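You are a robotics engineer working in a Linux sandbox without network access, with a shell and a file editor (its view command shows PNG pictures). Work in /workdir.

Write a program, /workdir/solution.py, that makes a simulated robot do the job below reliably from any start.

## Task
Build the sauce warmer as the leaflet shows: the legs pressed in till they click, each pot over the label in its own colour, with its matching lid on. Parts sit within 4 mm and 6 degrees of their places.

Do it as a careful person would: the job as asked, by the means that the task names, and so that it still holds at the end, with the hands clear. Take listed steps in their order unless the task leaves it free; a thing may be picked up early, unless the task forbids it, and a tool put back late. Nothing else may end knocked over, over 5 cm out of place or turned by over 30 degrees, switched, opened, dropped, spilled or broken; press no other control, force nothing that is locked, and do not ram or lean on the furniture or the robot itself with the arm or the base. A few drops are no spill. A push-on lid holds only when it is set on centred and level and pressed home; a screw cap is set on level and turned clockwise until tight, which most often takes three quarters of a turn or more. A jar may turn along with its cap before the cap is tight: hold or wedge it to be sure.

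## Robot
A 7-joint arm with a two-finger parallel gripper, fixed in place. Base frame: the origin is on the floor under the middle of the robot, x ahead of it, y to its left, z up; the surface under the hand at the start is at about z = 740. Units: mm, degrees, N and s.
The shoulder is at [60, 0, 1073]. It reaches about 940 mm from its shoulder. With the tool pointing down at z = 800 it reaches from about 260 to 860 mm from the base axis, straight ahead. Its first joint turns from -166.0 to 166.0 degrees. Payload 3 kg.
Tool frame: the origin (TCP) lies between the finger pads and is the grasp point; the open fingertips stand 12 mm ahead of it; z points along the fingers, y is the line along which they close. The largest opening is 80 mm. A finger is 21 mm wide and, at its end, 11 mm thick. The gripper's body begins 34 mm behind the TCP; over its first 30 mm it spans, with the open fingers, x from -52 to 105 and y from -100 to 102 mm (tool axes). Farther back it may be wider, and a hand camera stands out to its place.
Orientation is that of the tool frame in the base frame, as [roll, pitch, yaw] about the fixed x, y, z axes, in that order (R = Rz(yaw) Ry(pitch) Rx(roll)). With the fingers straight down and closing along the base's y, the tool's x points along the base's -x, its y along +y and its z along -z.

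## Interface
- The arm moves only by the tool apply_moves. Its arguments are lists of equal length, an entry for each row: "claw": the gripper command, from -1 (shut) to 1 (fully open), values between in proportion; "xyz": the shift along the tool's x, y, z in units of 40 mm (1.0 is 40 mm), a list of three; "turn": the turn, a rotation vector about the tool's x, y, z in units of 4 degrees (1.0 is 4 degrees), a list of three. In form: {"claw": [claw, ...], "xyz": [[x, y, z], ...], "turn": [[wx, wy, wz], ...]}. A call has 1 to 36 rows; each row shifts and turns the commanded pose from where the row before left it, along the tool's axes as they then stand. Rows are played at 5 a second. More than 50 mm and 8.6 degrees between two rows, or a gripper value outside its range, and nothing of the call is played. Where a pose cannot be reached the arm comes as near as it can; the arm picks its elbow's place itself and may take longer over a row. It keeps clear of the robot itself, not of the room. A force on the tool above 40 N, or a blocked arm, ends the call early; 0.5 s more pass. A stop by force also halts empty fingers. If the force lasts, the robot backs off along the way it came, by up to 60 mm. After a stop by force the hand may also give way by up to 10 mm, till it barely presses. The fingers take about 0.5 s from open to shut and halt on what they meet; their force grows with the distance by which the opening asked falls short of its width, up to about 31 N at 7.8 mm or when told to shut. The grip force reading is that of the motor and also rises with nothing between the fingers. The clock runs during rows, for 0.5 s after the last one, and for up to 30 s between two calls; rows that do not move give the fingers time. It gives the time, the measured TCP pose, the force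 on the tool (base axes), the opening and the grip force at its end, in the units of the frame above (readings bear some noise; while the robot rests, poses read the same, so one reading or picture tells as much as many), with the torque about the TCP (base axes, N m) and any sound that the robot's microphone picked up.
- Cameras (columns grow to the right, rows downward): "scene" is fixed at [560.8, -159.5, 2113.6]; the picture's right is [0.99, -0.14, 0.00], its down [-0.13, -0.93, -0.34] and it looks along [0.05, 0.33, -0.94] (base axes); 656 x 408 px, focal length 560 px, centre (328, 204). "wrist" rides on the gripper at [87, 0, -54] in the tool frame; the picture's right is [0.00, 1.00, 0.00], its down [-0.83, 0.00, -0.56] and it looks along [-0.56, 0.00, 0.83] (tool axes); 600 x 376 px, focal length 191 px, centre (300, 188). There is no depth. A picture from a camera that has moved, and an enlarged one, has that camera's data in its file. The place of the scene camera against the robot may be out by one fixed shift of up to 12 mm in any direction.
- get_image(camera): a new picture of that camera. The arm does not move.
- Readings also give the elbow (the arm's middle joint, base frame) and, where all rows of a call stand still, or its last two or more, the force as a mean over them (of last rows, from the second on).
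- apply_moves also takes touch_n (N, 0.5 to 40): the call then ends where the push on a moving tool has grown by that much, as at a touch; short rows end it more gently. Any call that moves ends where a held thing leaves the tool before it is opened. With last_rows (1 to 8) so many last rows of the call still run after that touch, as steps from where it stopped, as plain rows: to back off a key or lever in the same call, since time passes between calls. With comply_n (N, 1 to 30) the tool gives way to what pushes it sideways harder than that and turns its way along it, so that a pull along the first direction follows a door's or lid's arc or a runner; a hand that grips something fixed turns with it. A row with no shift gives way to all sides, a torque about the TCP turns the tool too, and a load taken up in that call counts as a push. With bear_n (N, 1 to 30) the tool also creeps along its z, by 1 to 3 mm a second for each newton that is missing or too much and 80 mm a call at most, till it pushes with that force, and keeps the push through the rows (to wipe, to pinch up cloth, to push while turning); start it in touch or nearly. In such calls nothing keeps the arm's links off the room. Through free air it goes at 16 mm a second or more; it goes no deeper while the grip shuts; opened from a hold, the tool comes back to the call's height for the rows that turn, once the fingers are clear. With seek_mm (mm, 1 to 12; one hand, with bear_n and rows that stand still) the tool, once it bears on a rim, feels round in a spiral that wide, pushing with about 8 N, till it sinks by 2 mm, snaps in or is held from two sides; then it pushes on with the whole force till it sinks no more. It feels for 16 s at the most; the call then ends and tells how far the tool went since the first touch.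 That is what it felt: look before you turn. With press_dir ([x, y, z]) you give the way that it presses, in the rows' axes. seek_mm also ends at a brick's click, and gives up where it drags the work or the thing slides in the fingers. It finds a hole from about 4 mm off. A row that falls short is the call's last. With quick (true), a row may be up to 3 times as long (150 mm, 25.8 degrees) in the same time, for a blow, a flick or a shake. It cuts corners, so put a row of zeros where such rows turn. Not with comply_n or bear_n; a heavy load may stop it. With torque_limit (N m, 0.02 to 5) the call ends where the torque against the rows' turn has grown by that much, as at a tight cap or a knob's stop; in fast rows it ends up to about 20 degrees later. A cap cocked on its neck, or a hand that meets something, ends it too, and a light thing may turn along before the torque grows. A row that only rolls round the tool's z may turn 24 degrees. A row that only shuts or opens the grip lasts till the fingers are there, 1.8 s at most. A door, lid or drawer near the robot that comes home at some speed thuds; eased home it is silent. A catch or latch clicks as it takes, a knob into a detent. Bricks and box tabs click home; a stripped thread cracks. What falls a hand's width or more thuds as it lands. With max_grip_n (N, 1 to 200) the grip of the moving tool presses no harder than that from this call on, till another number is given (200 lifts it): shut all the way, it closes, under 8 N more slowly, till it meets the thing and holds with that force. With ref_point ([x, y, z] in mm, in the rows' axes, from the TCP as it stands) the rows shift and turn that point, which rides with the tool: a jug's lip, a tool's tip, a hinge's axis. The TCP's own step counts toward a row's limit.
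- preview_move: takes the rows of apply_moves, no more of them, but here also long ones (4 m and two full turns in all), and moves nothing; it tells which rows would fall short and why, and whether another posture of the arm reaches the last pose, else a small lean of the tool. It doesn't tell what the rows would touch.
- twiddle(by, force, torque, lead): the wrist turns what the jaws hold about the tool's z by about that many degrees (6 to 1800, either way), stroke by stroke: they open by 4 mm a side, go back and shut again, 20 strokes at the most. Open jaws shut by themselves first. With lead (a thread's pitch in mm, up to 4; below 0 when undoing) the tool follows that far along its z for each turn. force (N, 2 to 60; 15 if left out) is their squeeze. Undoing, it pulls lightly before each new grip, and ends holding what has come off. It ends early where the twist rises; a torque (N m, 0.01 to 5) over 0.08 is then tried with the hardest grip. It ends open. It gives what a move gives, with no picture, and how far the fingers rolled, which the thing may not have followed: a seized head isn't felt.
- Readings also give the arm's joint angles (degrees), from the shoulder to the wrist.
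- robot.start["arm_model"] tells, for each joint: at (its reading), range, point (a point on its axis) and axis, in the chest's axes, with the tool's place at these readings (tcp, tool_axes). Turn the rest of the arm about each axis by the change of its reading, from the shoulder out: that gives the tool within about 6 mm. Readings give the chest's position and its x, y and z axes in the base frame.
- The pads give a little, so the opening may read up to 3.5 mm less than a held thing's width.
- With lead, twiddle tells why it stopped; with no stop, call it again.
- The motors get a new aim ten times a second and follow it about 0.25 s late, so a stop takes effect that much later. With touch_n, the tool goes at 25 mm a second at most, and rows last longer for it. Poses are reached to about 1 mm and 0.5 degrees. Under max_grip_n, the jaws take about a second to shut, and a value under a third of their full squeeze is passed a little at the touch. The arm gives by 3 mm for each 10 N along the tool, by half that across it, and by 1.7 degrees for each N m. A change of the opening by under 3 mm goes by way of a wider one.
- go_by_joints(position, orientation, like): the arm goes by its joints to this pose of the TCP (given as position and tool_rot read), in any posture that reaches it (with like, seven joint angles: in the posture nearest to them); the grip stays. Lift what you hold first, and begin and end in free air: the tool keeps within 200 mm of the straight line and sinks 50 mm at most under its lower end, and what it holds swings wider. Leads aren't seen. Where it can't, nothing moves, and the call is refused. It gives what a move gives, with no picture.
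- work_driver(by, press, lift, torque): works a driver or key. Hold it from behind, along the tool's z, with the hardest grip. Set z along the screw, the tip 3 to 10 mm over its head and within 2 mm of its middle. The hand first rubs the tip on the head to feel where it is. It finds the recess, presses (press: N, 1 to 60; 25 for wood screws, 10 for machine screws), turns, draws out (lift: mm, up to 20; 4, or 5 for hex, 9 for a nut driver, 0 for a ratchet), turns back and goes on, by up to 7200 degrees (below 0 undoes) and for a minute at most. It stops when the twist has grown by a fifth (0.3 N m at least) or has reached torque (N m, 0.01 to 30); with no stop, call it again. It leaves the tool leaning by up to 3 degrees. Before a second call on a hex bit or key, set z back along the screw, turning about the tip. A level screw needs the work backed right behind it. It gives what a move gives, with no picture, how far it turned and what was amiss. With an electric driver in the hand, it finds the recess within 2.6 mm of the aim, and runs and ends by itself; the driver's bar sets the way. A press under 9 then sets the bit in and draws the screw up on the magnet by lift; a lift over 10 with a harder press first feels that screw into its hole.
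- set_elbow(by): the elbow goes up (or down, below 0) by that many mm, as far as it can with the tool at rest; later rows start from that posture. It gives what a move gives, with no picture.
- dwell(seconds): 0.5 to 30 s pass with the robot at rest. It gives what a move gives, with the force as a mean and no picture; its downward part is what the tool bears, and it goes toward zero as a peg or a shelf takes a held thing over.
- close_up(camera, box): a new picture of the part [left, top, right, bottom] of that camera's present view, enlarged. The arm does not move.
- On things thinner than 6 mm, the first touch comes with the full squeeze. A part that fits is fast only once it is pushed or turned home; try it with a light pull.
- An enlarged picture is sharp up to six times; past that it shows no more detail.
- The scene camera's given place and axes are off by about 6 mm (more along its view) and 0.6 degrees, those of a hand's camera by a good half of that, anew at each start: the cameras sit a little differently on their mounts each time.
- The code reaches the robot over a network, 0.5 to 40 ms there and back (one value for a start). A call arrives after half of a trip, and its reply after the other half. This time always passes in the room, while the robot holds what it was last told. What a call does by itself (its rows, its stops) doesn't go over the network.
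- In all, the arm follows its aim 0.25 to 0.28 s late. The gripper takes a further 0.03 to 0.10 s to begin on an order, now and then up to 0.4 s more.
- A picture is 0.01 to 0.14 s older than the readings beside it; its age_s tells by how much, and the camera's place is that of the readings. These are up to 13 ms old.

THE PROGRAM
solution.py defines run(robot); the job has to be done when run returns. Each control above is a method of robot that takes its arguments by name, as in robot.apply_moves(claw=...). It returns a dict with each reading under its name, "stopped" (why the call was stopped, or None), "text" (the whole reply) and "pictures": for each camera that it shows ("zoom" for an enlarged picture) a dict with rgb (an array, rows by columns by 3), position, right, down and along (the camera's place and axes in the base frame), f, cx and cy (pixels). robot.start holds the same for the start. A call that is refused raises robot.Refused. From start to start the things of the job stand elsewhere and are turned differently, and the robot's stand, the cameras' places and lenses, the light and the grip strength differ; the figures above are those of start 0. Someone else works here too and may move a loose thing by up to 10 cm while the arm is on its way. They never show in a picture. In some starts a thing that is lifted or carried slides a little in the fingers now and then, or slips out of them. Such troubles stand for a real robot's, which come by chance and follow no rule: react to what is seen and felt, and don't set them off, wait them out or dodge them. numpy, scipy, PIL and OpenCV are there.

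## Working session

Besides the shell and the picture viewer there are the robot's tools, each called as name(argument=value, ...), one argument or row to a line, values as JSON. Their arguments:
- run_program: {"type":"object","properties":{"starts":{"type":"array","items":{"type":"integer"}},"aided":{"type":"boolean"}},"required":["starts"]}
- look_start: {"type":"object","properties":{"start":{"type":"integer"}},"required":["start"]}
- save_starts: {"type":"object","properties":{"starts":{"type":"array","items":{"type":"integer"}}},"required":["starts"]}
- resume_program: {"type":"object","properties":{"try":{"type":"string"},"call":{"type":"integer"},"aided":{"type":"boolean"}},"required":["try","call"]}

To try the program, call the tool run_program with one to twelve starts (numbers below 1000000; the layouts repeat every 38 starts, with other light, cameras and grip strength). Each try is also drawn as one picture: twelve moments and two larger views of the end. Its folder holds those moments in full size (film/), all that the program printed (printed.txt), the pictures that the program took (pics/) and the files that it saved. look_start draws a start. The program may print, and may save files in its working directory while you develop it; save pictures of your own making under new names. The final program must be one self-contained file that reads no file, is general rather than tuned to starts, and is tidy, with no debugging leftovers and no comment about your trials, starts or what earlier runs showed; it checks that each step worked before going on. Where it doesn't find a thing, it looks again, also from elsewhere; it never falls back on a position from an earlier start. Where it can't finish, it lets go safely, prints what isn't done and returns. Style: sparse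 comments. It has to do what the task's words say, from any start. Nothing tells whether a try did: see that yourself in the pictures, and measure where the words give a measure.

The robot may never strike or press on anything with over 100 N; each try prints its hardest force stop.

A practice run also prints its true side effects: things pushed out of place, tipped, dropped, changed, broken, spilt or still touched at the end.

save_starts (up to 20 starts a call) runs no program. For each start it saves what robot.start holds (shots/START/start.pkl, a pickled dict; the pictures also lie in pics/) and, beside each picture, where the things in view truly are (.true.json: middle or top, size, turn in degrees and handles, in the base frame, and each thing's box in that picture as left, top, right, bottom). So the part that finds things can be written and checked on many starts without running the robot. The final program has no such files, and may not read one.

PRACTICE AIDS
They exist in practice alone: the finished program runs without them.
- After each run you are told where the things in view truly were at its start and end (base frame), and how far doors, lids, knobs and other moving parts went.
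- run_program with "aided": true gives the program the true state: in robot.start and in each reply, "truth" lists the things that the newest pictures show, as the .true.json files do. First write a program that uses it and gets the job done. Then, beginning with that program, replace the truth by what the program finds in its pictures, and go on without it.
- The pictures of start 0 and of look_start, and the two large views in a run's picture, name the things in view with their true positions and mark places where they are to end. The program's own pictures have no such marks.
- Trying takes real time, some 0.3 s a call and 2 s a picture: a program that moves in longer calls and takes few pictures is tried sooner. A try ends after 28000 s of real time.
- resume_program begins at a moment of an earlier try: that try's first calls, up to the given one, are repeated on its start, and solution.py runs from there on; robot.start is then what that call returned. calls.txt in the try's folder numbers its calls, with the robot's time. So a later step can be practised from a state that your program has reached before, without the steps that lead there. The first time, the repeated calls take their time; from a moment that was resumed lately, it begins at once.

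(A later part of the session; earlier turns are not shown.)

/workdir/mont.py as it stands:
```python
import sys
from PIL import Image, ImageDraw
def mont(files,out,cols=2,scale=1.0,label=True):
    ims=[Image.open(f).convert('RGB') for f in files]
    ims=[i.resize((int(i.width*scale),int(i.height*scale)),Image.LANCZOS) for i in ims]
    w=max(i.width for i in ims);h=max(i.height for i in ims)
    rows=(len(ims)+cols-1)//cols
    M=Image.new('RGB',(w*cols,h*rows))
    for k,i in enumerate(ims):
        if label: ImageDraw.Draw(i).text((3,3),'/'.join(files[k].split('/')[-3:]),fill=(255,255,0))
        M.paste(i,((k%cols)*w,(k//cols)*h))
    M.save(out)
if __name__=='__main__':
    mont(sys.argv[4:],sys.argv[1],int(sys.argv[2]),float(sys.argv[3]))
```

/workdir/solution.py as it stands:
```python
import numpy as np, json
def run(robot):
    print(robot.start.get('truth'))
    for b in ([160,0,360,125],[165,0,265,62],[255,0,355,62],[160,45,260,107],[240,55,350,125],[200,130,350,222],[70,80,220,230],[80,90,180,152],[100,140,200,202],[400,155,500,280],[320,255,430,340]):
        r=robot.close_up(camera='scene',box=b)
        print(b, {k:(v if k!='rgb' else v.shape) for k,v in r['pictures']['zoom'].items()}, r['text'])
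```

View /workdir/tmp/a.png

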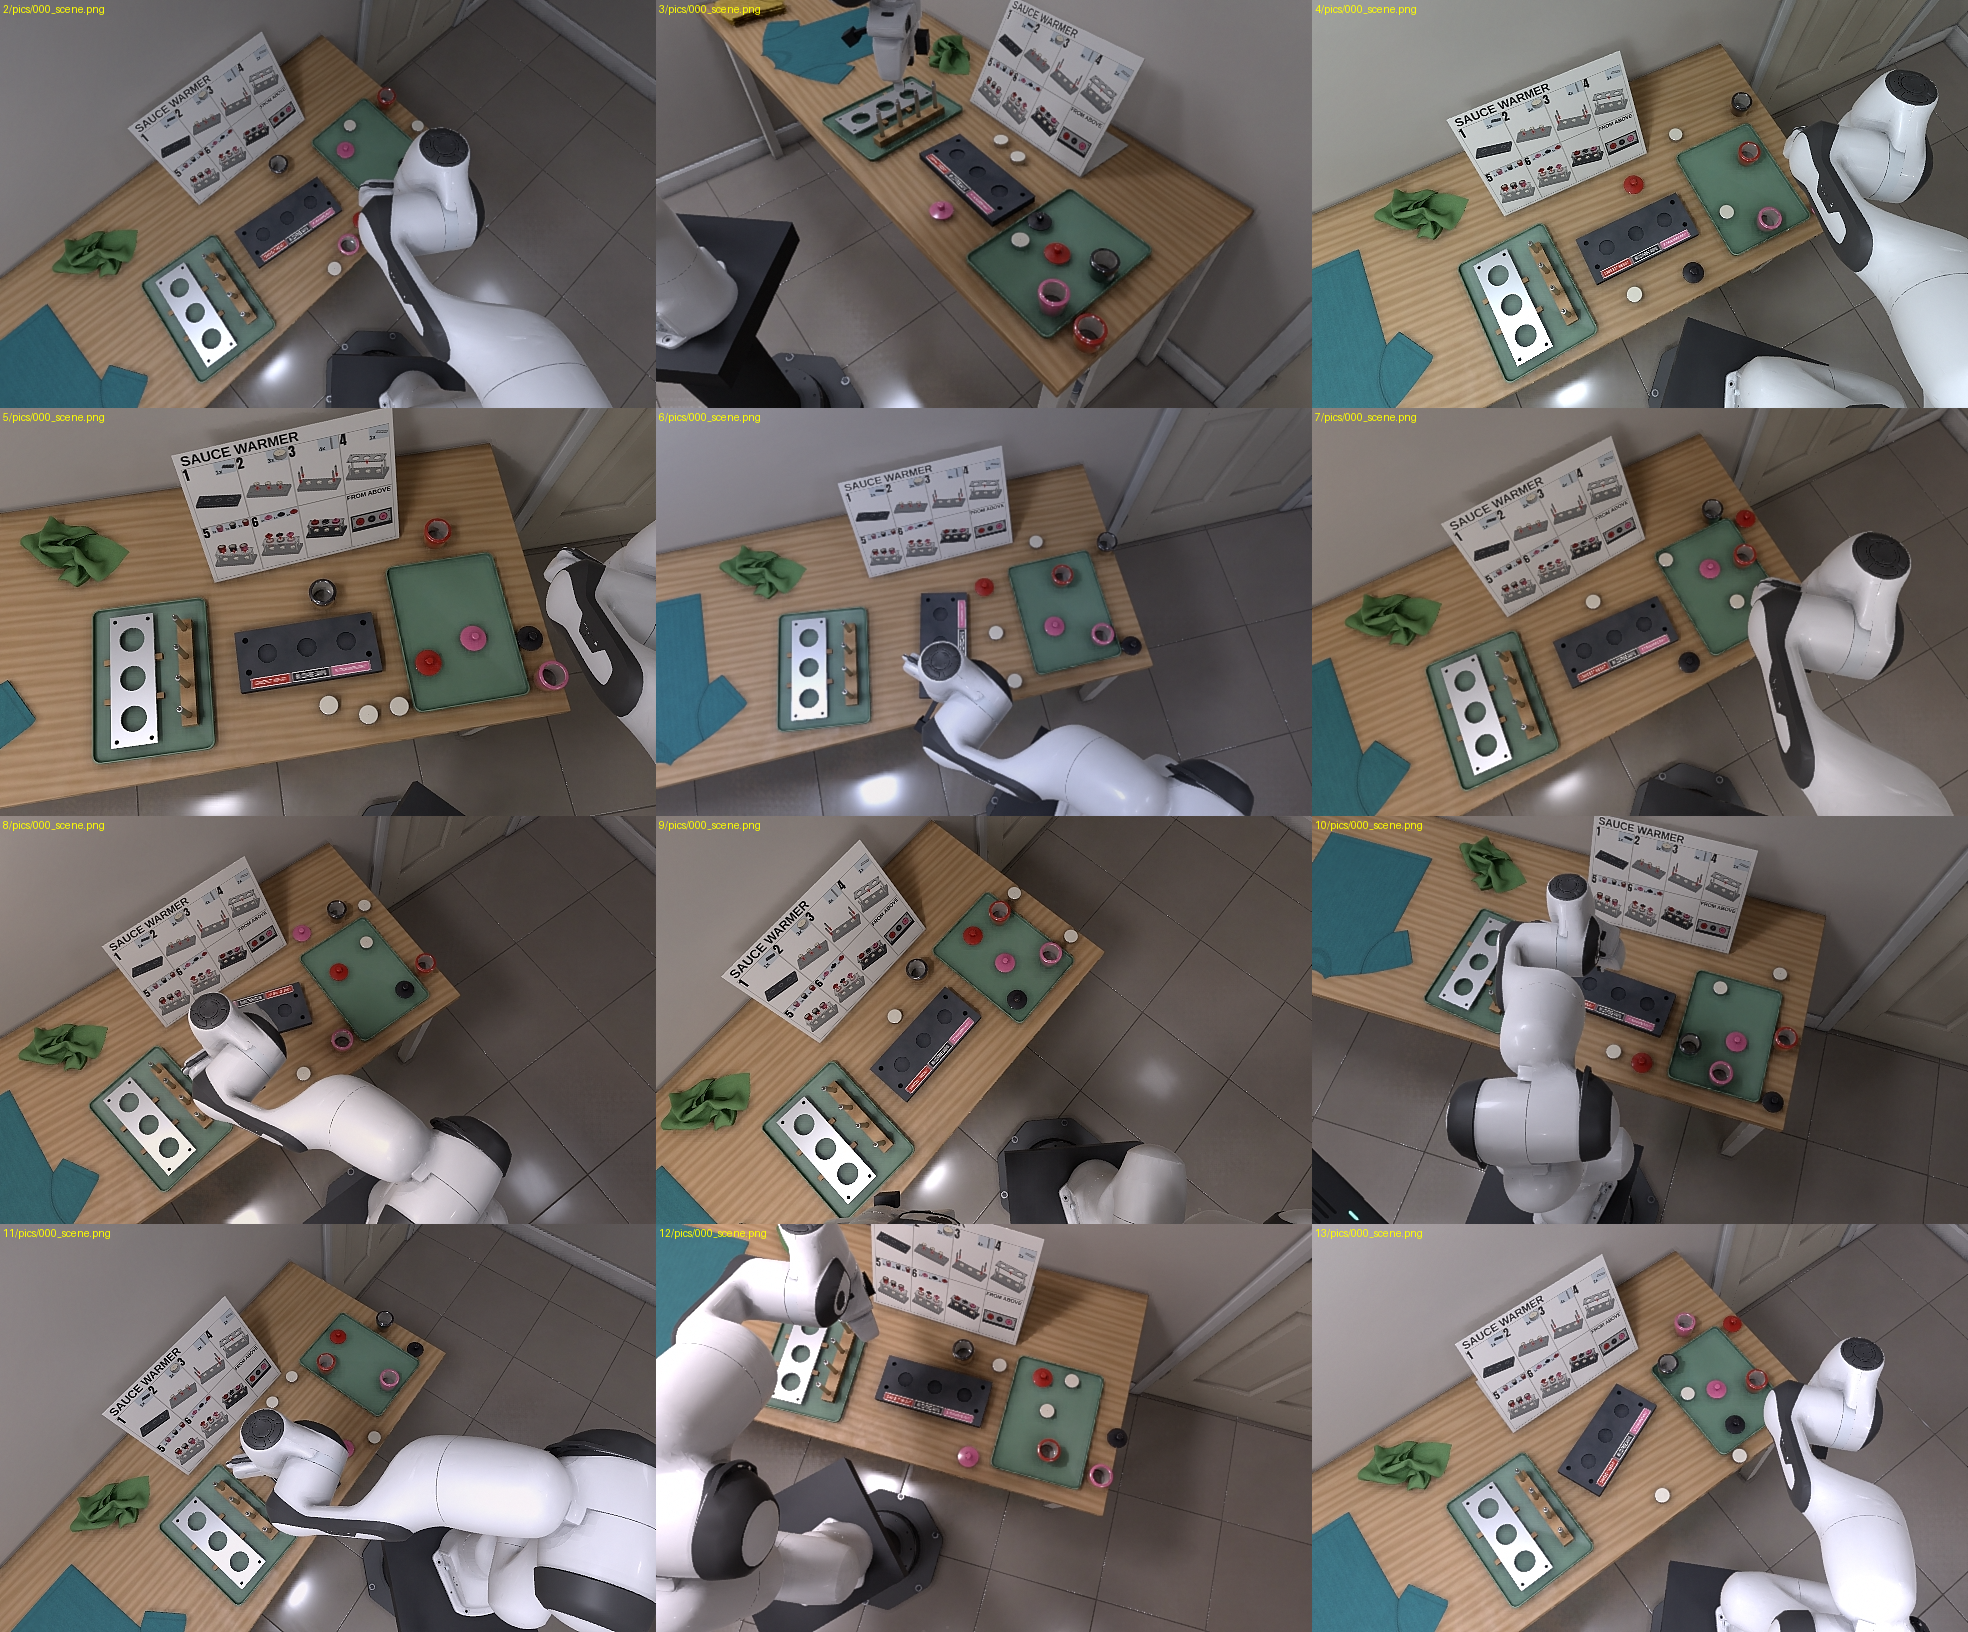

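View /workdir/tmp/c.png

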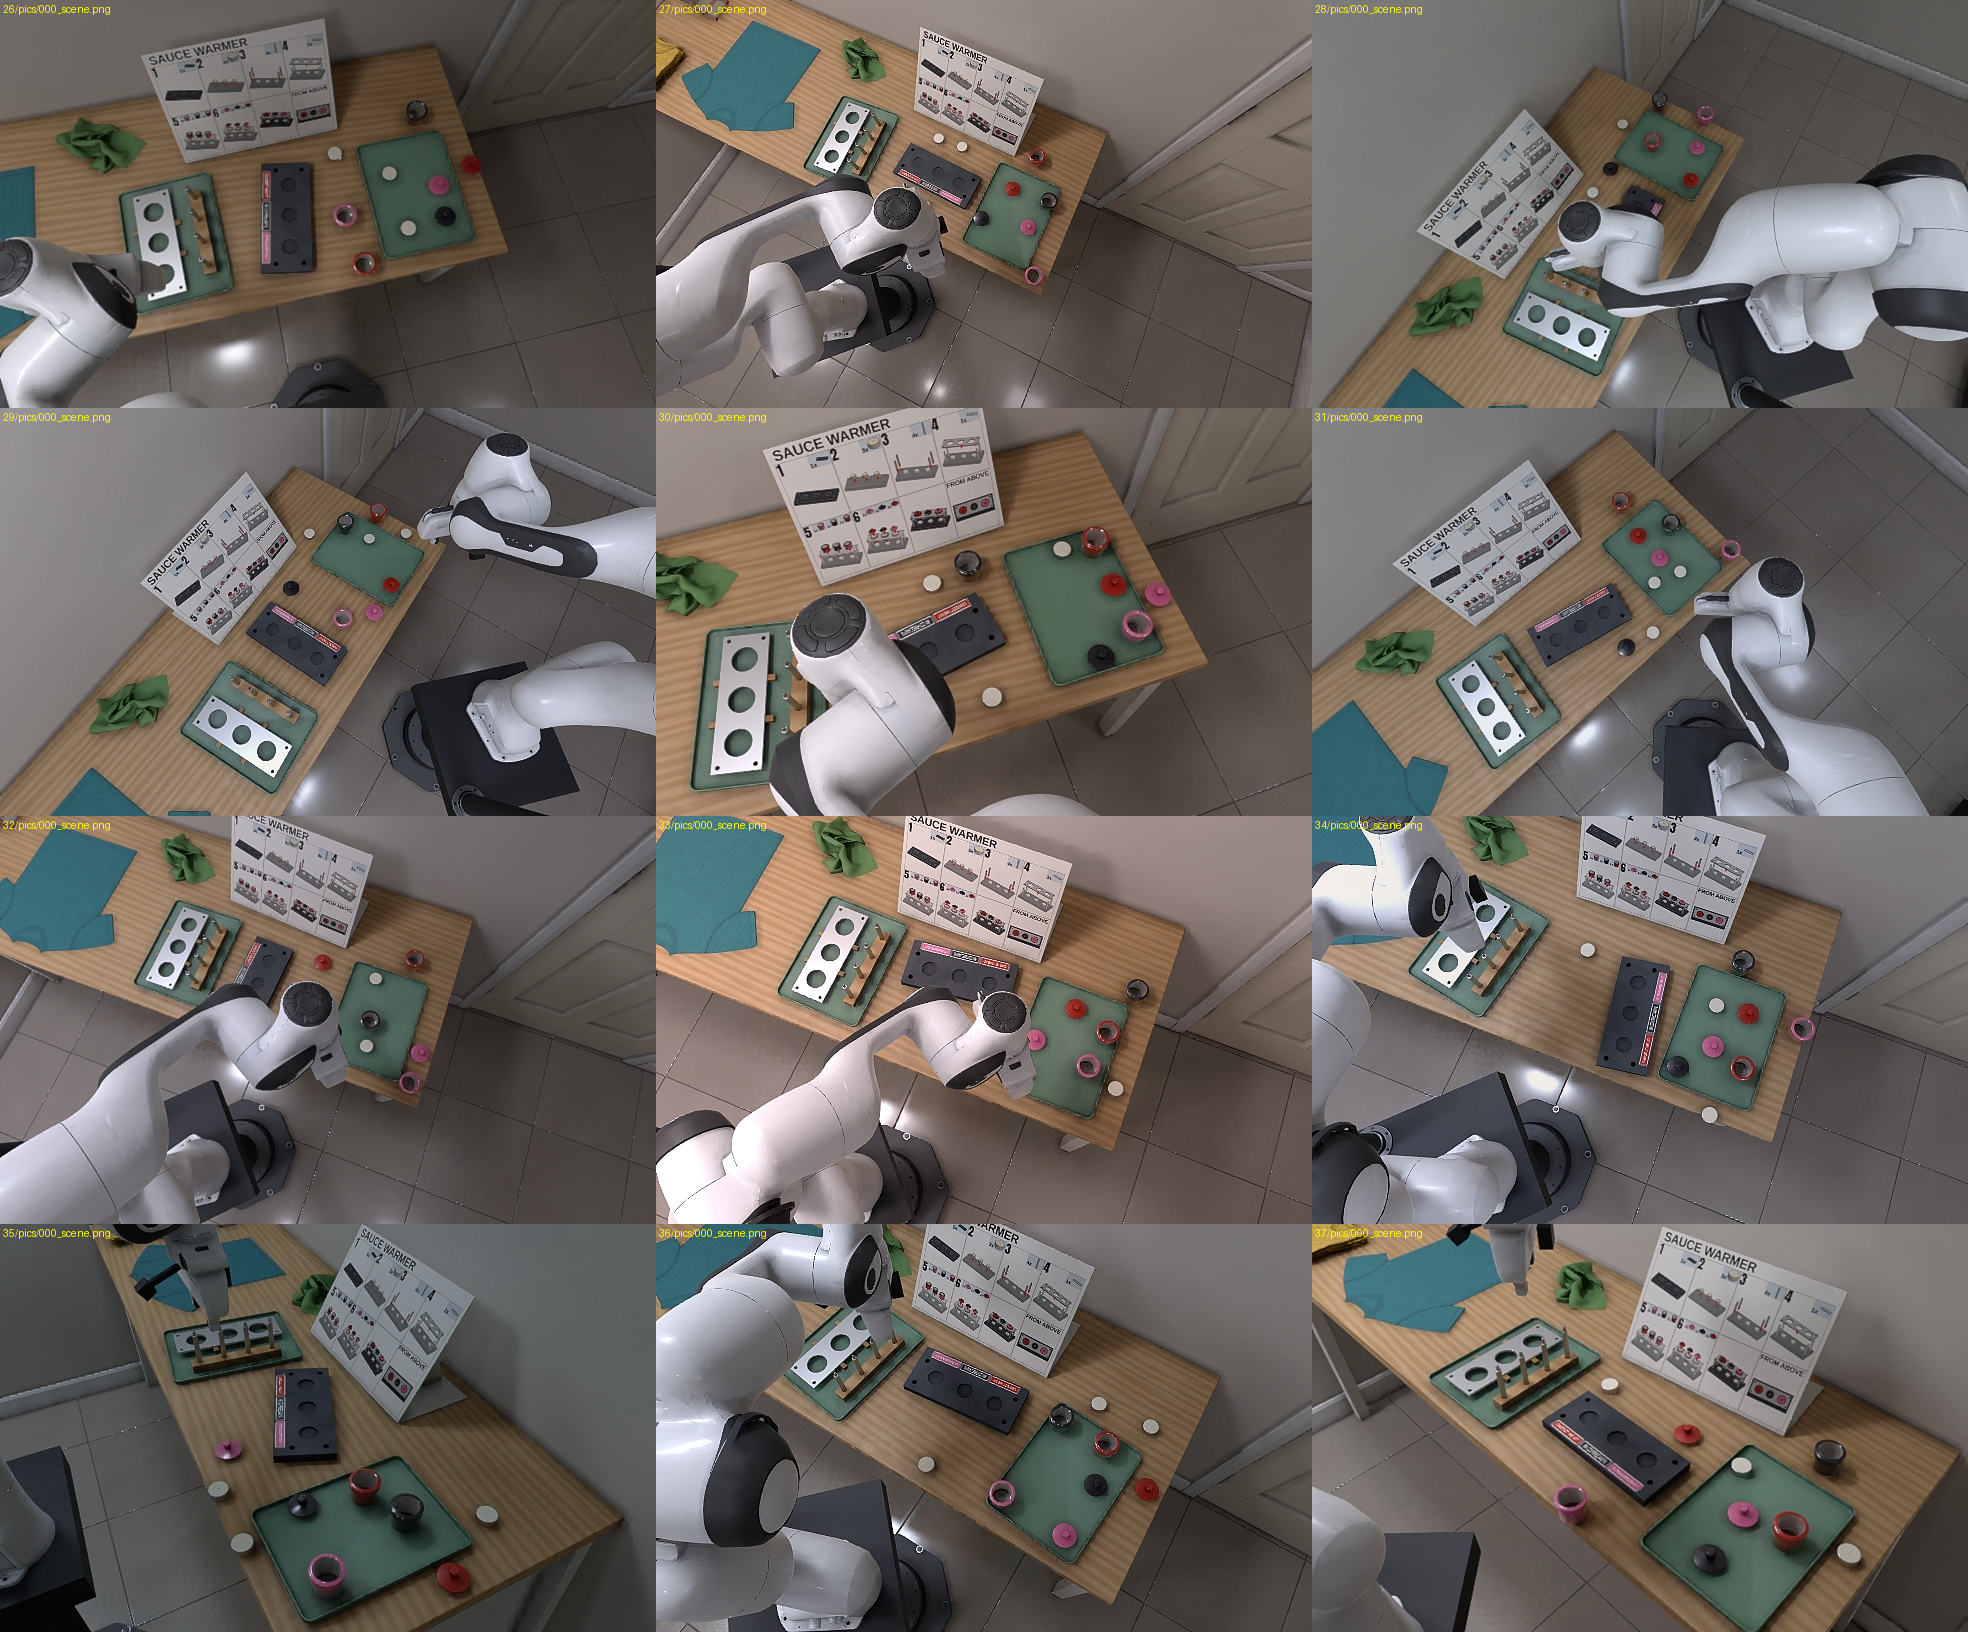

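```bash
cd /workdir; python3 - <<'E'
import json,glob,pickle,numpy as np
np.set_printoptions(suppress=True,precision=1,linewidth=200)
for s in range(38):
    d=json.load(open(f'shots/{s}/pics/000_scene.true.json'))['things']
    st=pickle.load(open(f'shots/{s}/start.pkl','rb'))
    small=[t for t in d if 'pot' in t['name'] and 'tray' not in t['name'] or 'tea' in t['name']]
    r=[np.hypot(t['centre'][0]-60,t['centre'][1]) for t in small]
    P=np.array([t['centre'][:2] for t in small]); D=np.linalg.norm(P[:,None]-P[None],axis=2)+np.eye(len(P))*1e3
    legs=[t for t in d if t['name']=='warmer leg']
    rl=[np.hypot(t['centre'][0]-60,t['centre'][1]) for t in legs]
    w=st['pictures']['wrist']; sc=st['pictures']['scene']
    print(s,len(d),'r',int(min(r)),int(max(r)),'mind',int(D.min()),'legs',int(min(rl)),int(max(rl)),st['position'],st['tool_rot'],st['chest position'][2],'wf',w['f'],w['rgb'].shape[:2],'sf',sc['f'],sc['position'], st['joint angles'])
E
```

```text
0 16 r 457 867 mind 94 legs 624 740 [445.4, 281.1, 992.0] [-180.0, 0.0, -180.0] 1073.1 wf 191.3 (376, 600) sf 560.5 [ 560.8 -159.5 2113.6] [36.1, -5.9, 0.0, 138.2, 0.0, 47.8, 36.1]
1 16 r 378 752 mind 80 legs 526 685 [172.2, 371.8, 1061.4] [-180.0, 0.0, 180.0] 1073.1 wf 191.3 (376, 600) sf 486.6 [ 376.     9.4 1801.4] [71.7, -27.5, 1.4, 147.8, 0.8, 59.6, 72.6]
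2 16 r 393 871 mind 72 legs 484 650 [478.6, 78.7, 1060.1] [-180.0, 0.0, 180.0] 1073.2 wf 191.3 (376, 600) sf 386.0 [ 226.   233.3 1848.7] [10.1, -20.3, 0.6, 141.9, 0.2, 58.4, 10.5]
3 16 r 507 782 mind 72 legs 557 734 [416.2, 373.9, 1036.2] [-180.0, 0.0, -180.0] 1072.9 wf 191.3 (376, 600) sf 466.9 [ 639.1 -414.5 1526.2] [45.6, -3.0, 0.8, 127.6, 0.1, 55.5, 46.4]
4 16 r 315 750 mind 105 legs 490 638 [469.2, 55.9, 1062.7] [-180.0, 0.0, -180.0] 1073.0 wf 191.3 (376, 600) sf 440.7 [  24.8  289.7 1852. ] [6.7, -22.9, 1.0, 143.8, 0.5, 59.1, 7.4]
5 16 r 381 727 mind 63 legs 655 779 [532.0, 154.4, 996.5] [-180.0, 0.0, 180.0] 1073.1 wf 191.3 (376, 600) sf 560.5 [  43.7  329.1 1884.5] [17.6, -3.2, 0.5, 134.2, 0.0, 49.0, 18.1]
6 16 r 372 730 mind 87 legs 680 784 [78.3, 428.2, 1017.3] [180.0, 0.0, 180.0] 1073.0 wf 191.3 (376, 600) sf 560.5 [ -65.2  269.9 2221.8] [68.7, -17.4, 18.6, 145.1, 7.0, 51.7, 82.2]
7 16 r 440 844 mind 77 legs 532 686 [510.7, 48.0, 1090.5] [-180.0, 0.0, 180.0] 1072.9 wf 191.3 (376, 600) sf 454.7 [ 210.8  257.2 1872.3] [5.9, -17.1, 0.1, 134.3, 0.0, 62.8, 6.0]
8 16 r 410 854 mind 88 legs 537 707 [513.7, 125.7, 1056.0] [-180.0, 0.0, 180.0] 1072.8 wf 191.3 (376, 600) sf 542.3 [ 140.5  149.4 2187.2] [15.2, -12.1, 0.2, 134.5, 0.0, 57.6, 15.4]
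9 16 r 513 811 mind 84 legs 535 693 [99.1, 416.6, 1087.3] [180.0, 0.0, -180.0] 1073.1 wf 191.3 (376, 600) sf 427.5 [ 258.6  264.8 1859.1] [73.2, -23.6, 10.5, 140.3, 4.7, 63.0, 80.7]
10 16 r 310 745 mind 77 legs 485 611 [472.1, 112.5, 1011.1] [180.0, 0.0, 180.0] 1073.0 wf 191.3 (376, 600) sf 560.5 [ -61.4 -166.2 2129. ] [14.4, -16.3, 0.9, 145.9, 0.3, 50.4, 15.0]
11 16 r 405 758 mind 94 legs 540 696 [315.2, 440.2, 984.6] [-180.0, 0.0, 180.0] 1073.0 wf 191.3 (376, 600) sf 368.0 [ 121.7  361.  1811.3] [59.8, -0.2, 0.1, 132.5, 0.0, 47.7, 59.9]
12 16 r 389 759 mind 78 legs 410 580 [379.3, 411.9, 1014.0] [-180.0, 0.0, -180.0] 1073.0 wf 191.3 (376, 600) sf 424.3 [ 380.4  -90.6 1844.5] [51.9, -0.7, 0.3, 128.3, 0.0, 52.4, 52.2]
13 16 r 364 802 mind 81 legs 496 658 [438.9, -21.7, 1072.6] [180.0, 0.0, -180.0] 1073.1 wf 191.3 (376, 600) sf 559.5 [ -46.4  262.8 2137.3] [-2.0, -29.9, -1.2, 148.0, -0.7, 61.9, -2.7]
14 16 r 344 668 mind 102 legs 425 589 [453.6, -153.3, 1072.1] [-180.0, 0.0, -180.0] 1073.1 wf 191.3 (376, 600) sf 560.5 [ 225.9  123.2 1839.3] [-10.6, -22.1, -10.1, 141.3, -4.3, 60.5, -17.8]
15 15 r 500 800 mind 79 legs 546 709 [453.5, 172.4, 987.6] [180.0, 0.0, -180.0] 1073.1 wf 191.3 (376, 600) sf 396.1 [ 440.    50.  1831.9] [23.2, -13.5, 0.5, 147.1, 0.2, 46.4, 23.6]
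16 15 r 349 795 mind 108 legs 460 572 [481.1, 62.3, 1012.7] [180.0, 0.0, -180.0] 1073.1 wf 191.3 (376, 600) sf 560.5 [ 385.8 -254.8 2114.9] [7.8, -16.7, 0.6, 146.0, 0.2, 50.6, 8.2]
17 16 r 377 678 mind 75 legs 590 735 [483.5, 214.9, 1088.1] [180.0, 0.0, 180.0] 1073.0 wf 191.3 (376, 600) sf 405.9 [  11.6  348.7 1883. ] [26.3, -13.2, 0.5, 130.7, 0.1, 62.5, 26.8]
18 16 r 446 849 mind 88 legs 605 764 [196.5, 468.4, 1089.1] [-180.0, 0.0, 180.0] 1072.8 wf 191.3 (376, 600) sf 382.2 [ 507.7   36.5 1833. ] [73.7, -11.0, 0.0, 128.3, 0.0, 62.7, 73.7]
19 16 r 446 720 mind 78 legs 580 732 [228.9, 442.8, 1069.1] [180.0, 0.0, -180.0] 1073.1 wf 191.3 (376, 600) sf 560.5 [ 111.5  201.  2155.6] [68.6, -12.3, 0.5, 132.7, 0.1, 59.6, 69.0]
20 16 r 427 833 mind 80 legs 581 731 [435.6, 213.5, 1037.3] [-180.0, 0.0, 180.0] 1073.2 wf 191.3 (376, 600) sf 422.0 [-407.7  418.2 1391.8] [28.2, -17.6, 1.4, 142.9, 0.5, 54.7, 29.2]
21 15 r 479 871 mind 73 legs 616 786 [434.6, 1.9, 1064.4] [-180.0, 0.0, -180.0] 1073.0 wf 191.3 (376, 600) sf 551.2 [ 191.1  150.4 1836.4] [0.8, -30.4, -0.4, 149.7, -0.3, 60.8, 0.5]
22 16 r 433 800 mind 82 legs 551 713 [420.5, 241.6, 985.4] [-180.0, 0.0, 180.0] 1073.0 wf 191.3 (376, 600) sf 560.5 [ 391.5  -45.5 2138.2] [33.3, -12.5, 0.5, 146.4, 0.2, 46.1, 33.7]
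23 16 r 452 856 mind 74 legs 598 761 [65.2, 402.2, 1043.0] [-180.0, 0.0, 180.0] 1073.0 wf 191.3 (376, 600) sf 425.7 [ 231.6  311.9 1815. ] [71.5, -24.6, 17.1, 147.2, 8.4, 56.7, 82.5]
24 15 r 465 882 mind 90 legs 555 729 [365.2, 118.9, 1050.7] [180.0, 0.0, 180.0] 1072.9 wf 191.3 (376, 600) sf 357.0 [ 240.5  304.3 1827.1] [20.8, -39.4, 0.5, 158.1, 0.3, 61.3, 21.0]
25 16 r 476 781 mind 73 legs 542 708 [228.7, 426.0, 998.3] [-180.0, 0.0, 180.0] 1073.0 wf 191.3 (376, 600) sf 452.8 [ 116.2  248.6 1849.4] [67.8, -9.7, 0.6, 141.3, 0.1, 48.4, 68.3]
26 16 r 421 865 mind 86 legs 503 675 [438.8, 294.3, 1056.5] [180.0, 0.0, -180.0] 1073.1 wf 191.3 (376, 600) sf 438.9 [ 274.2  -31.  1829. ] [37.8, -10.6, 0.1, 132.9, 0.0, 57.7, 37.8]
27 16 r 414 813 mind 92 legs 471 643 [418.0, 65.5, 1070.3] [180.0, 0.0, -180.0] 1073.0 wf 191.3 (376, 600) sf 320.6 [ 514.6  -88.  1828.5] [10.1, -32.9, 0.3, 150.6, 0.2, 62.3, 10.3]
28 16 r 449 765 mind 106 legs 507 675 [247.8, 463.3, 1009.1] [180.0, 0.0, -180.0] 1073.0 wf 191.3 (376, 600) sf 337.7 [  66.2  407.2 1802.8] [66.2, -3.8, 1.7, 132.8, 0.1, 51.0, 67.8]
29 16 r 443 798 mind 94 legs 594 750 [461.3, 99.1, 1038.0] [-180.0, 0.0, -180.0] 1073.0 wf 191.3 (376, 600) sf 348.7 [  30.3  517.2 1781.3] [12.4, -21.1, 1.4, 146.0, 0.6, 55.0, 13.4]
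30 16 r 423 752 mind 67 legs 571 702 [211.9, 377.2, 1040.3] [180.0, 0.0, 180.0] 1073.0 wf 191.3 (376, 600) sf 548.0 [  80.6  154.4 1789.3] [66.7, -22.5, 1.3, 147.0, 0.6, 55.5, 67.5]
31 16 r 461 870 mind 77 legs 611 763 [451.8, 89.2, 1039.8] [180.0, 0.0, -180.0] 1072.9 wf 191.3 (376, 600) sf 380.1 [ 272.6  300.6 1880.7] [11.2, -23.4, 1.5, 147.8, 0.7, 55.6, 12.2]
32 16 r 436 853 mind 71 legs 536 701 [468.4, 125.9, 1049.5] [180.0, 0.0, 180.0] 1073.2 wf 191.3 (376, 600) sf 362.8 [ 434.1  -18.3 1812.5] [16.6, -19.3, 0.4, 142.6, 0.2, 56.7, 17.0]
33 16 r 452 855 mind 87 legs 469 635 [476.6, 90.0, 1046.7] [180.0, 0.0, -180.0] 1073.0 wf 191.3 (376, 600) sf 560.5 [ 339.4 -130.3 2158.6] [12.0, -19.3, 0.2, 143.1, 0.1, 56.2, 12.1]
34 16 r 517 829 mind 82 legs 456 609 [291.5, 445.9, 1063.7] [-180.0, 0.0, -180.0] 1073.0 wf 191.3 (376, 600) sf 446.6 [ 436.4  -50.7 1852.6] [62.5, -7.2, 0.1, 128.0, 0.0, 59.1, 62.6]
35 16 r 359 831 mind 90 legs 557 696 [491.0, 130.1, 1009.7] [180.0, 0.0, 180.0] 1072.9 wf 191.3 (376, 600) sf 518.1 [ 295.6 -711.  1489.8] [16.1, -12.1, 0.7, 141.9, 0.2, 50.2, 16.6]
36 16 r 308 786 mind 94 legs 459 598 [261.2, 457.5, 1041.0] [-180.0, 0.0, -180.0] 1073.0 wf 191.3 (376, 600) sf 472.1 [ 333.7 -131.  1814.1] [64.6, -6.2, 1.6, 130.5, 0.2, 55.7, 66.1]
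37 16 r 370 828 mind 84 legs 547 707 [270.2, 479.2, 1093.4] [-180.0, 0.0, -180.0] 1072.8 wf 191.3 (376, 600) sf 560.5 [ 446.2 -344.1 1575.8] [64.9, -5.1, 1.4, 121.2, 0.1, 63.9, 66.2]
```

```bash
cd /workdir
python3 - <<'E'
import json,numpy as np
for s in range(38):
    d=json.load(open(f'shots/{s}/pics/000_scene.true.json'))['things']
    small=[t for t in d if 'pot' in t['name'] and 'tray' not in t['name'] or 'tea' in t['name']]
    print(s,[(t['name'].replace(' sauce','').replace(' pot lid',' lid'),int(np.hypot(t['centre'][0]-60,t['centre'][1]))) for t in small if np.hypot(t['centre'][0]-60,t['centre'][1])>785])
E
cat > lib0.py <<'E'
import numpy as np, json, pickle
from scipy.spatial.transform import Rotation as Rot
np.set_printoptions(suppress=True,precision=2,linewidth=200)
def down(yaw):
    c,s=np.cos(np.radians(yaw)),np.sin(np.radians(yaw))
    return np.array([[-c,-s,0],[-s,c,0],[0,0,-1.]])
class Arm:
    def __init__(s,robot):
        s.robot=robot; s.read(robot.start); s.claw=1.0; s.cp=s.p.copy(); s.cR=s.R.copy()
    def read(s,r):
        s.r=r; s.p=np.array(r['position']); s.R=Rot.from_euler('xyz',r['tool_rot'],degrees=True).as_matrix()
    def go(s,p,R=None,claw=None,step=45,hold=0,rebase=True,show=True,**kw):
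        if rebase: s.cp=s.p.copy(); s.cR=s.R.copy()
        p=np.array(p,float); R=s.cR if R is None else R
        if claw is not None: s.claw=claw
        w=Rot.from_matrix(s.cR.T@R).as_rotvec(degrees=True)
        n=int(max(1,np.ceil(np.linalg.norm(p-s.cp)/step),np.ceil(np.linalg.norm(w)/8)))
        X=[];T=[];Rk=s.cR
        for i in range(n):
            X.append((Rk.T@(p-s.cp)/n/40).tolist());T.append((w/n/4).tolist());Rk=Rk@Rot.from_rotvec(w/n,degrees=True).as_matrix()
        X+=[[0,0,0]]*hold;T+=[[0,0,0]]*hold
        for i in range(0,len(X),36):
            r=s.robot.apply_moves(claw=[s.claw]*len(X[i:i+36]),xyz=X[i:i+36],turn=T[i:i+36],**kw)
            s.read(r)
            if r['stopped']: break
        s.cp=p;s.cR=R
        if show: print('go',p,'err',s.p-p,Rot.from_matrix(R.T@s.R).as_rotvec(degrees=True),'F',r['ft_force'],'T',r['wrist_torque'],'gap',r['finger_gap'],r['grip_force'],r['stopped'],'t',r['t'],[l for l in r['text'].split('\n') if 'sound' in l or 'hear' in l])
        return r
E
cat lib0.py > solution.py; cat >> solution.py <<'E'
def run(robot):
    a=Arm(robot)
    T={t['name']:t for t in robot.start['truth']}
    b=np.array(T['slate base']['centre'])
    r=a.go([b[0],b[1],1000],down(45))
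    print(r['text'], r.keys(), r['pictures'].keys())
    for yaw,z in ((45,900),(45,820),(135,860),(-45,860),(0,800)):
        r=a.go([b[0],b[1],z],down(yaw))
        r=a.go([b[0],b[1],z],down(yaw))
        r=robot.get_image(camera='wrist')
        robot.close_up(camera='wrist',box=[150,20,450,208])
    print(r.keys(), r['text'])
    robot.get_image(camera='scene')
    a.go([b[0],b[1],900],down(45),claw=-1,hold=3)
    robot.get_image(camera='wrist')
    robot.close_up(camera='wrist',box=[250,220,350,283])
E
```

```text
0 [('black pot', 867), ('pink pot', 834)]
1 []
2 [('tealight', 797), ('red pot', 871), ('tealight', 785)]
3 []
4 []
5 []
6 []
7 [('red lid', 841), ('black pot', 844)]
8 [('tealight', 854), ('black pot', 832), ('pink lid', 801)]
9 [('tealight', 811)]
10 []
11 []
12 []
13 [('red lid', 802), ('pink pot', 798)]
14 []
15 [('red pot', 800)]
16 [('black pot', 795)]
17 []
18 [('red lid', 849), ('tealight', 795), ('black pot', 788)]
19 []
20 [('black pot', 833)]
21 [('tealight', 871), ('black lid', 814), ('tealight', 867)]
22 [('black pot', 800)]
23 [('black pot', 856), ('pink lid', 802)]
24 [('red lid', 843), ('black pot', 882)]
25 []
26 [('red lid', 788), ('black pot', 865)]
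27 [('red pot', 813)]
28 []
29 [('tealight', 798)]
30 []
31 [('red pot', 870)]
32 [('red pot', 853)]
33 [('black pot', 855)]
34 [('black pot', 806), ('pink pot', 829)]
35 [('tealight', 831)]
36 [('tealight', 786)]
37 [('black pot', 828)]
```

run_program(
  starts=[37],
  aided=true,
)

```text
start 37: the program ran to its end; ended at 20 s after 25 calls; force stops 0; side effects: none; picture: runs/005_start37/film.png
truly, at the start (base frame, mm): slate base middle [404.0, 410.0, 751.0], turned -46.0 degrees; warmer plate middle [155.0, 677.0, 758.0], turned 46.0 degrees; tealight middle [647.0, 343.0, 752.0], turned 26.0 degrees; red sauce pot middle [701.0, 183.0, 769.0], turned -36.0 degrees; red pot lid middle [552.0, 437.0, 755.0], turned 95.0 degrees; tealight middle [394.0, 584.0, 748.0], turned 168.0 degrees; black sauce pot middle [811.0, 350.0, 765.0], turned -119.0 degrees; black pot lid middle [566.0, 148.0, 759.0], turned 135.0 degrees; tealight middle [798.0, 152.0, 748.0], turned -35.0 degrees; pink sauce pot middle [333.0, 251.0, 765.0], turned -150.0 degrees; pink pot lid middle [634.0, 235.0, 759.0], turned 31.0 degrees; warmer leg middle [173.0, 536.0, 800.0], turned 136.0 degrees; warmer leg middle [214.0, 580.0, 800.0], turned 136.0 degrees; warmer leg middle [255.0, 623.0, 800.0], turned 136.0 degrees; warmer leg middle [297.0, 667.0, 800.0], turned 136.0 degrees; green leg tray middle [180.0, 653.0, 753.0], turned -44.0 degrees
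truly, at the end (base frame, mm): slate base middle [404.0, 410.0, 751.0], turned -46.0 degrees; warmer plate middle [155.0, 677.0, 758.0], turned 46.0 degrees; tealight middle [647.0, 343.0, 752.0], turned 26.0 degrees; red sauce pot middle [701.0, 183.0, 769.0], turned -36.0 degrees; red pot lid middle [552.0, 437.0, 755.0], turned 95.0 degrees; tealight middle [394.0, 584.0, 748.0], turned 168.0 degrees; black sauce pot middle [811.0, 350.0, 765.0], turned -119.0 degrees; black pot lid middle [566.0, 148.0, 759.0], turned 135.0 degrees; tealight middle [798.0, 152.0, 748.0], turned -35.0 degrees; pink sauce pot middle [333.0, 251.0, 765.0], turned -150.0 degrees; pink pot lid middle [634.0, 235.0, 759.0], turned 31.0 degrees; warmer leg middle [173.0, 536.0, 800.0], turned 136.0 degrees; warmer leg middle [214.0, 580.0, 800.0], turned 136.0 degrees; warmer leg middle [255.0, 623.0, 800.0], turned 136.0 degrees; warmer leg middle [297.0, 667.0, 800.0], turned 136.0 degrees; warmer leaflet middle [643.0, 637.0, 873.0], turned -39.0 degrees
go [ 404.  410. 1000.] err [ 0.9  0.2 -0.2] [ 0.2  0.1 -0.3] F [0.2, -0.3, 0.2] T [0.01, 0.03, -0.01] gap 79.9 0.0 None t 1.8 []
t: 1.8
position: [404.9, 410.2, 999.8]
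tool_rot: [-179.8, -0.1, -134.7]
ft_force: [0.2, -0.3, 0.2]
wrist_torque: [0.01, 0.03, -0.01]
finger_gap: 79.9
grip_force: 0.0
joint angles: [56.5, 2.8, -6.6, 126.2, 0.2, 51.1, 4.6]
elbow: [121.6, 76.7, 1386.5]
joints allow a turn about the tool's z of: [110.0, -210.0]
chest position: [-0.0, -0.1, 1072.8]
chest axes: [[1.0, 0.0, 0.0], [0.0, 1.0, 0.0], [0.0, 0.0, 1.0]] dict_keys(['stopped', 'text', 't', 'position', 'tool_rot', 'ft_force', 'wrist_torque', 'finger_gap', 'grip_force', 'joint angles', 'elbow', "joints allow a turn about the tool's z of", 'chest position', 'chest axes', 'truth', 'pictures']) dict_keys([])
go [404. 410. 900.] err [-1.1  0.2  0.6] [-0.4 -0.   0.5] F [-0.3, -0.9, 0.7] T [0.04, 0.01, -0.02] gap 79.9 0.0 None t 2.9 []
go [404. 410. 900.] err [ 0.3  0.4 -0.5] [ 0.3 -0.  -0. ] F [0.2, -0.3, -0.6] T [0.0, 0.01, -0.01] gap 79.9 0.0 None t 3.6 []
go [404. 410. 820.] err [ 1.3 -1.   0.5] [-0.1 -0.2 -0.1] F [0.7, 1.1, -0.5] T [-0.05, 0.03, 0.05] gap 79.9 0.1 None t 4.7 []
go [404. 410. 820.] err [-0.9 -0.3 -1.2] [-0.  -0.2 -0. ] F [0.6, 0.3, 0.7] T [-0.01, 0.02, -0.02] gap 79.9 0.0 None t 5.4 []
go [404. 410. 860.] err [-0.1  2.1  0.1] [-0.2  0.  -0.5] F [-0.1, 0.1, 0.2] T [0.02, -0.01, 0.01] gap 79.9 0.1 None t 8.4 []
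go [404. 410. 860.] err [ 0.   0.1 -0.1] [-0.2 -0.   0.2] F [-0.8, -0.4, 0.7] T [0.01, 0.02, -0.01] gap 79.9 0.0 None t 9.2 []
go [404. 410. 860.] err [-0.1  0.   0.7] [-0.1 -0.   0.6] F [-0.3, 0.3, 0.2] T [0.02, 0.03, 0.0] gap 79.9 0.0 None t 14.4 []
go [404. 410. 860.] err [ 0.   0.4 -0.5] [-0.1  0.  -0.4] F [-0.2, 0.8, 1.1] T [0.04, 0.04, 0.03] gap 79.9 0.0 None t 15.1 []
go [404. 410. 800.] err [ 0.   0.  -0.3] [ 0.3  0.1 -0. ] F [-0.1, 0.8, -0.9] T [0.03, 0.01, 0.01] gap 79.9 0.1 None t 17.0 []
go [404. 410. 800.] err [ 0.3  0.  -0.2] [-0.3  0.  -0. ] F [-0.5, -0.9, 0.3] T [0.02, 0.05, 0.03] gap 79.9 0.0 None t 17.8 []
dict_keys(['stopped', 'text', 'taken', 'truth', 'pictures']) taken
go [404. 410. 900.] err [-0.3 -1.2  0.4] [-0.2  0.1  0.1] F [0.0, 0.5, -0.6] T [0.0, -0.03, 0.0] gap 0.1 29.0 None t 20.2 []
```

```bash
cd /workdir; P=runs/005_start37/pics; ls $P | grep png | tr '\n' ' '; python3 mont.py tmp/a.png 3 1 $(ls $P/*.png | tail -n +3 | grep -v scene)
```

```text
000_scene.png 000_wrist.png 004_wrist.png 005_zoom.png 009_wrist.png 010_zoom.png 013_wrist.png 014_zoom.png 018_wrist.png 019_zoom.png 022_wrist.png 023_zoom.png 024_scene.png 026_wrist.png 027_zoom.png 
```

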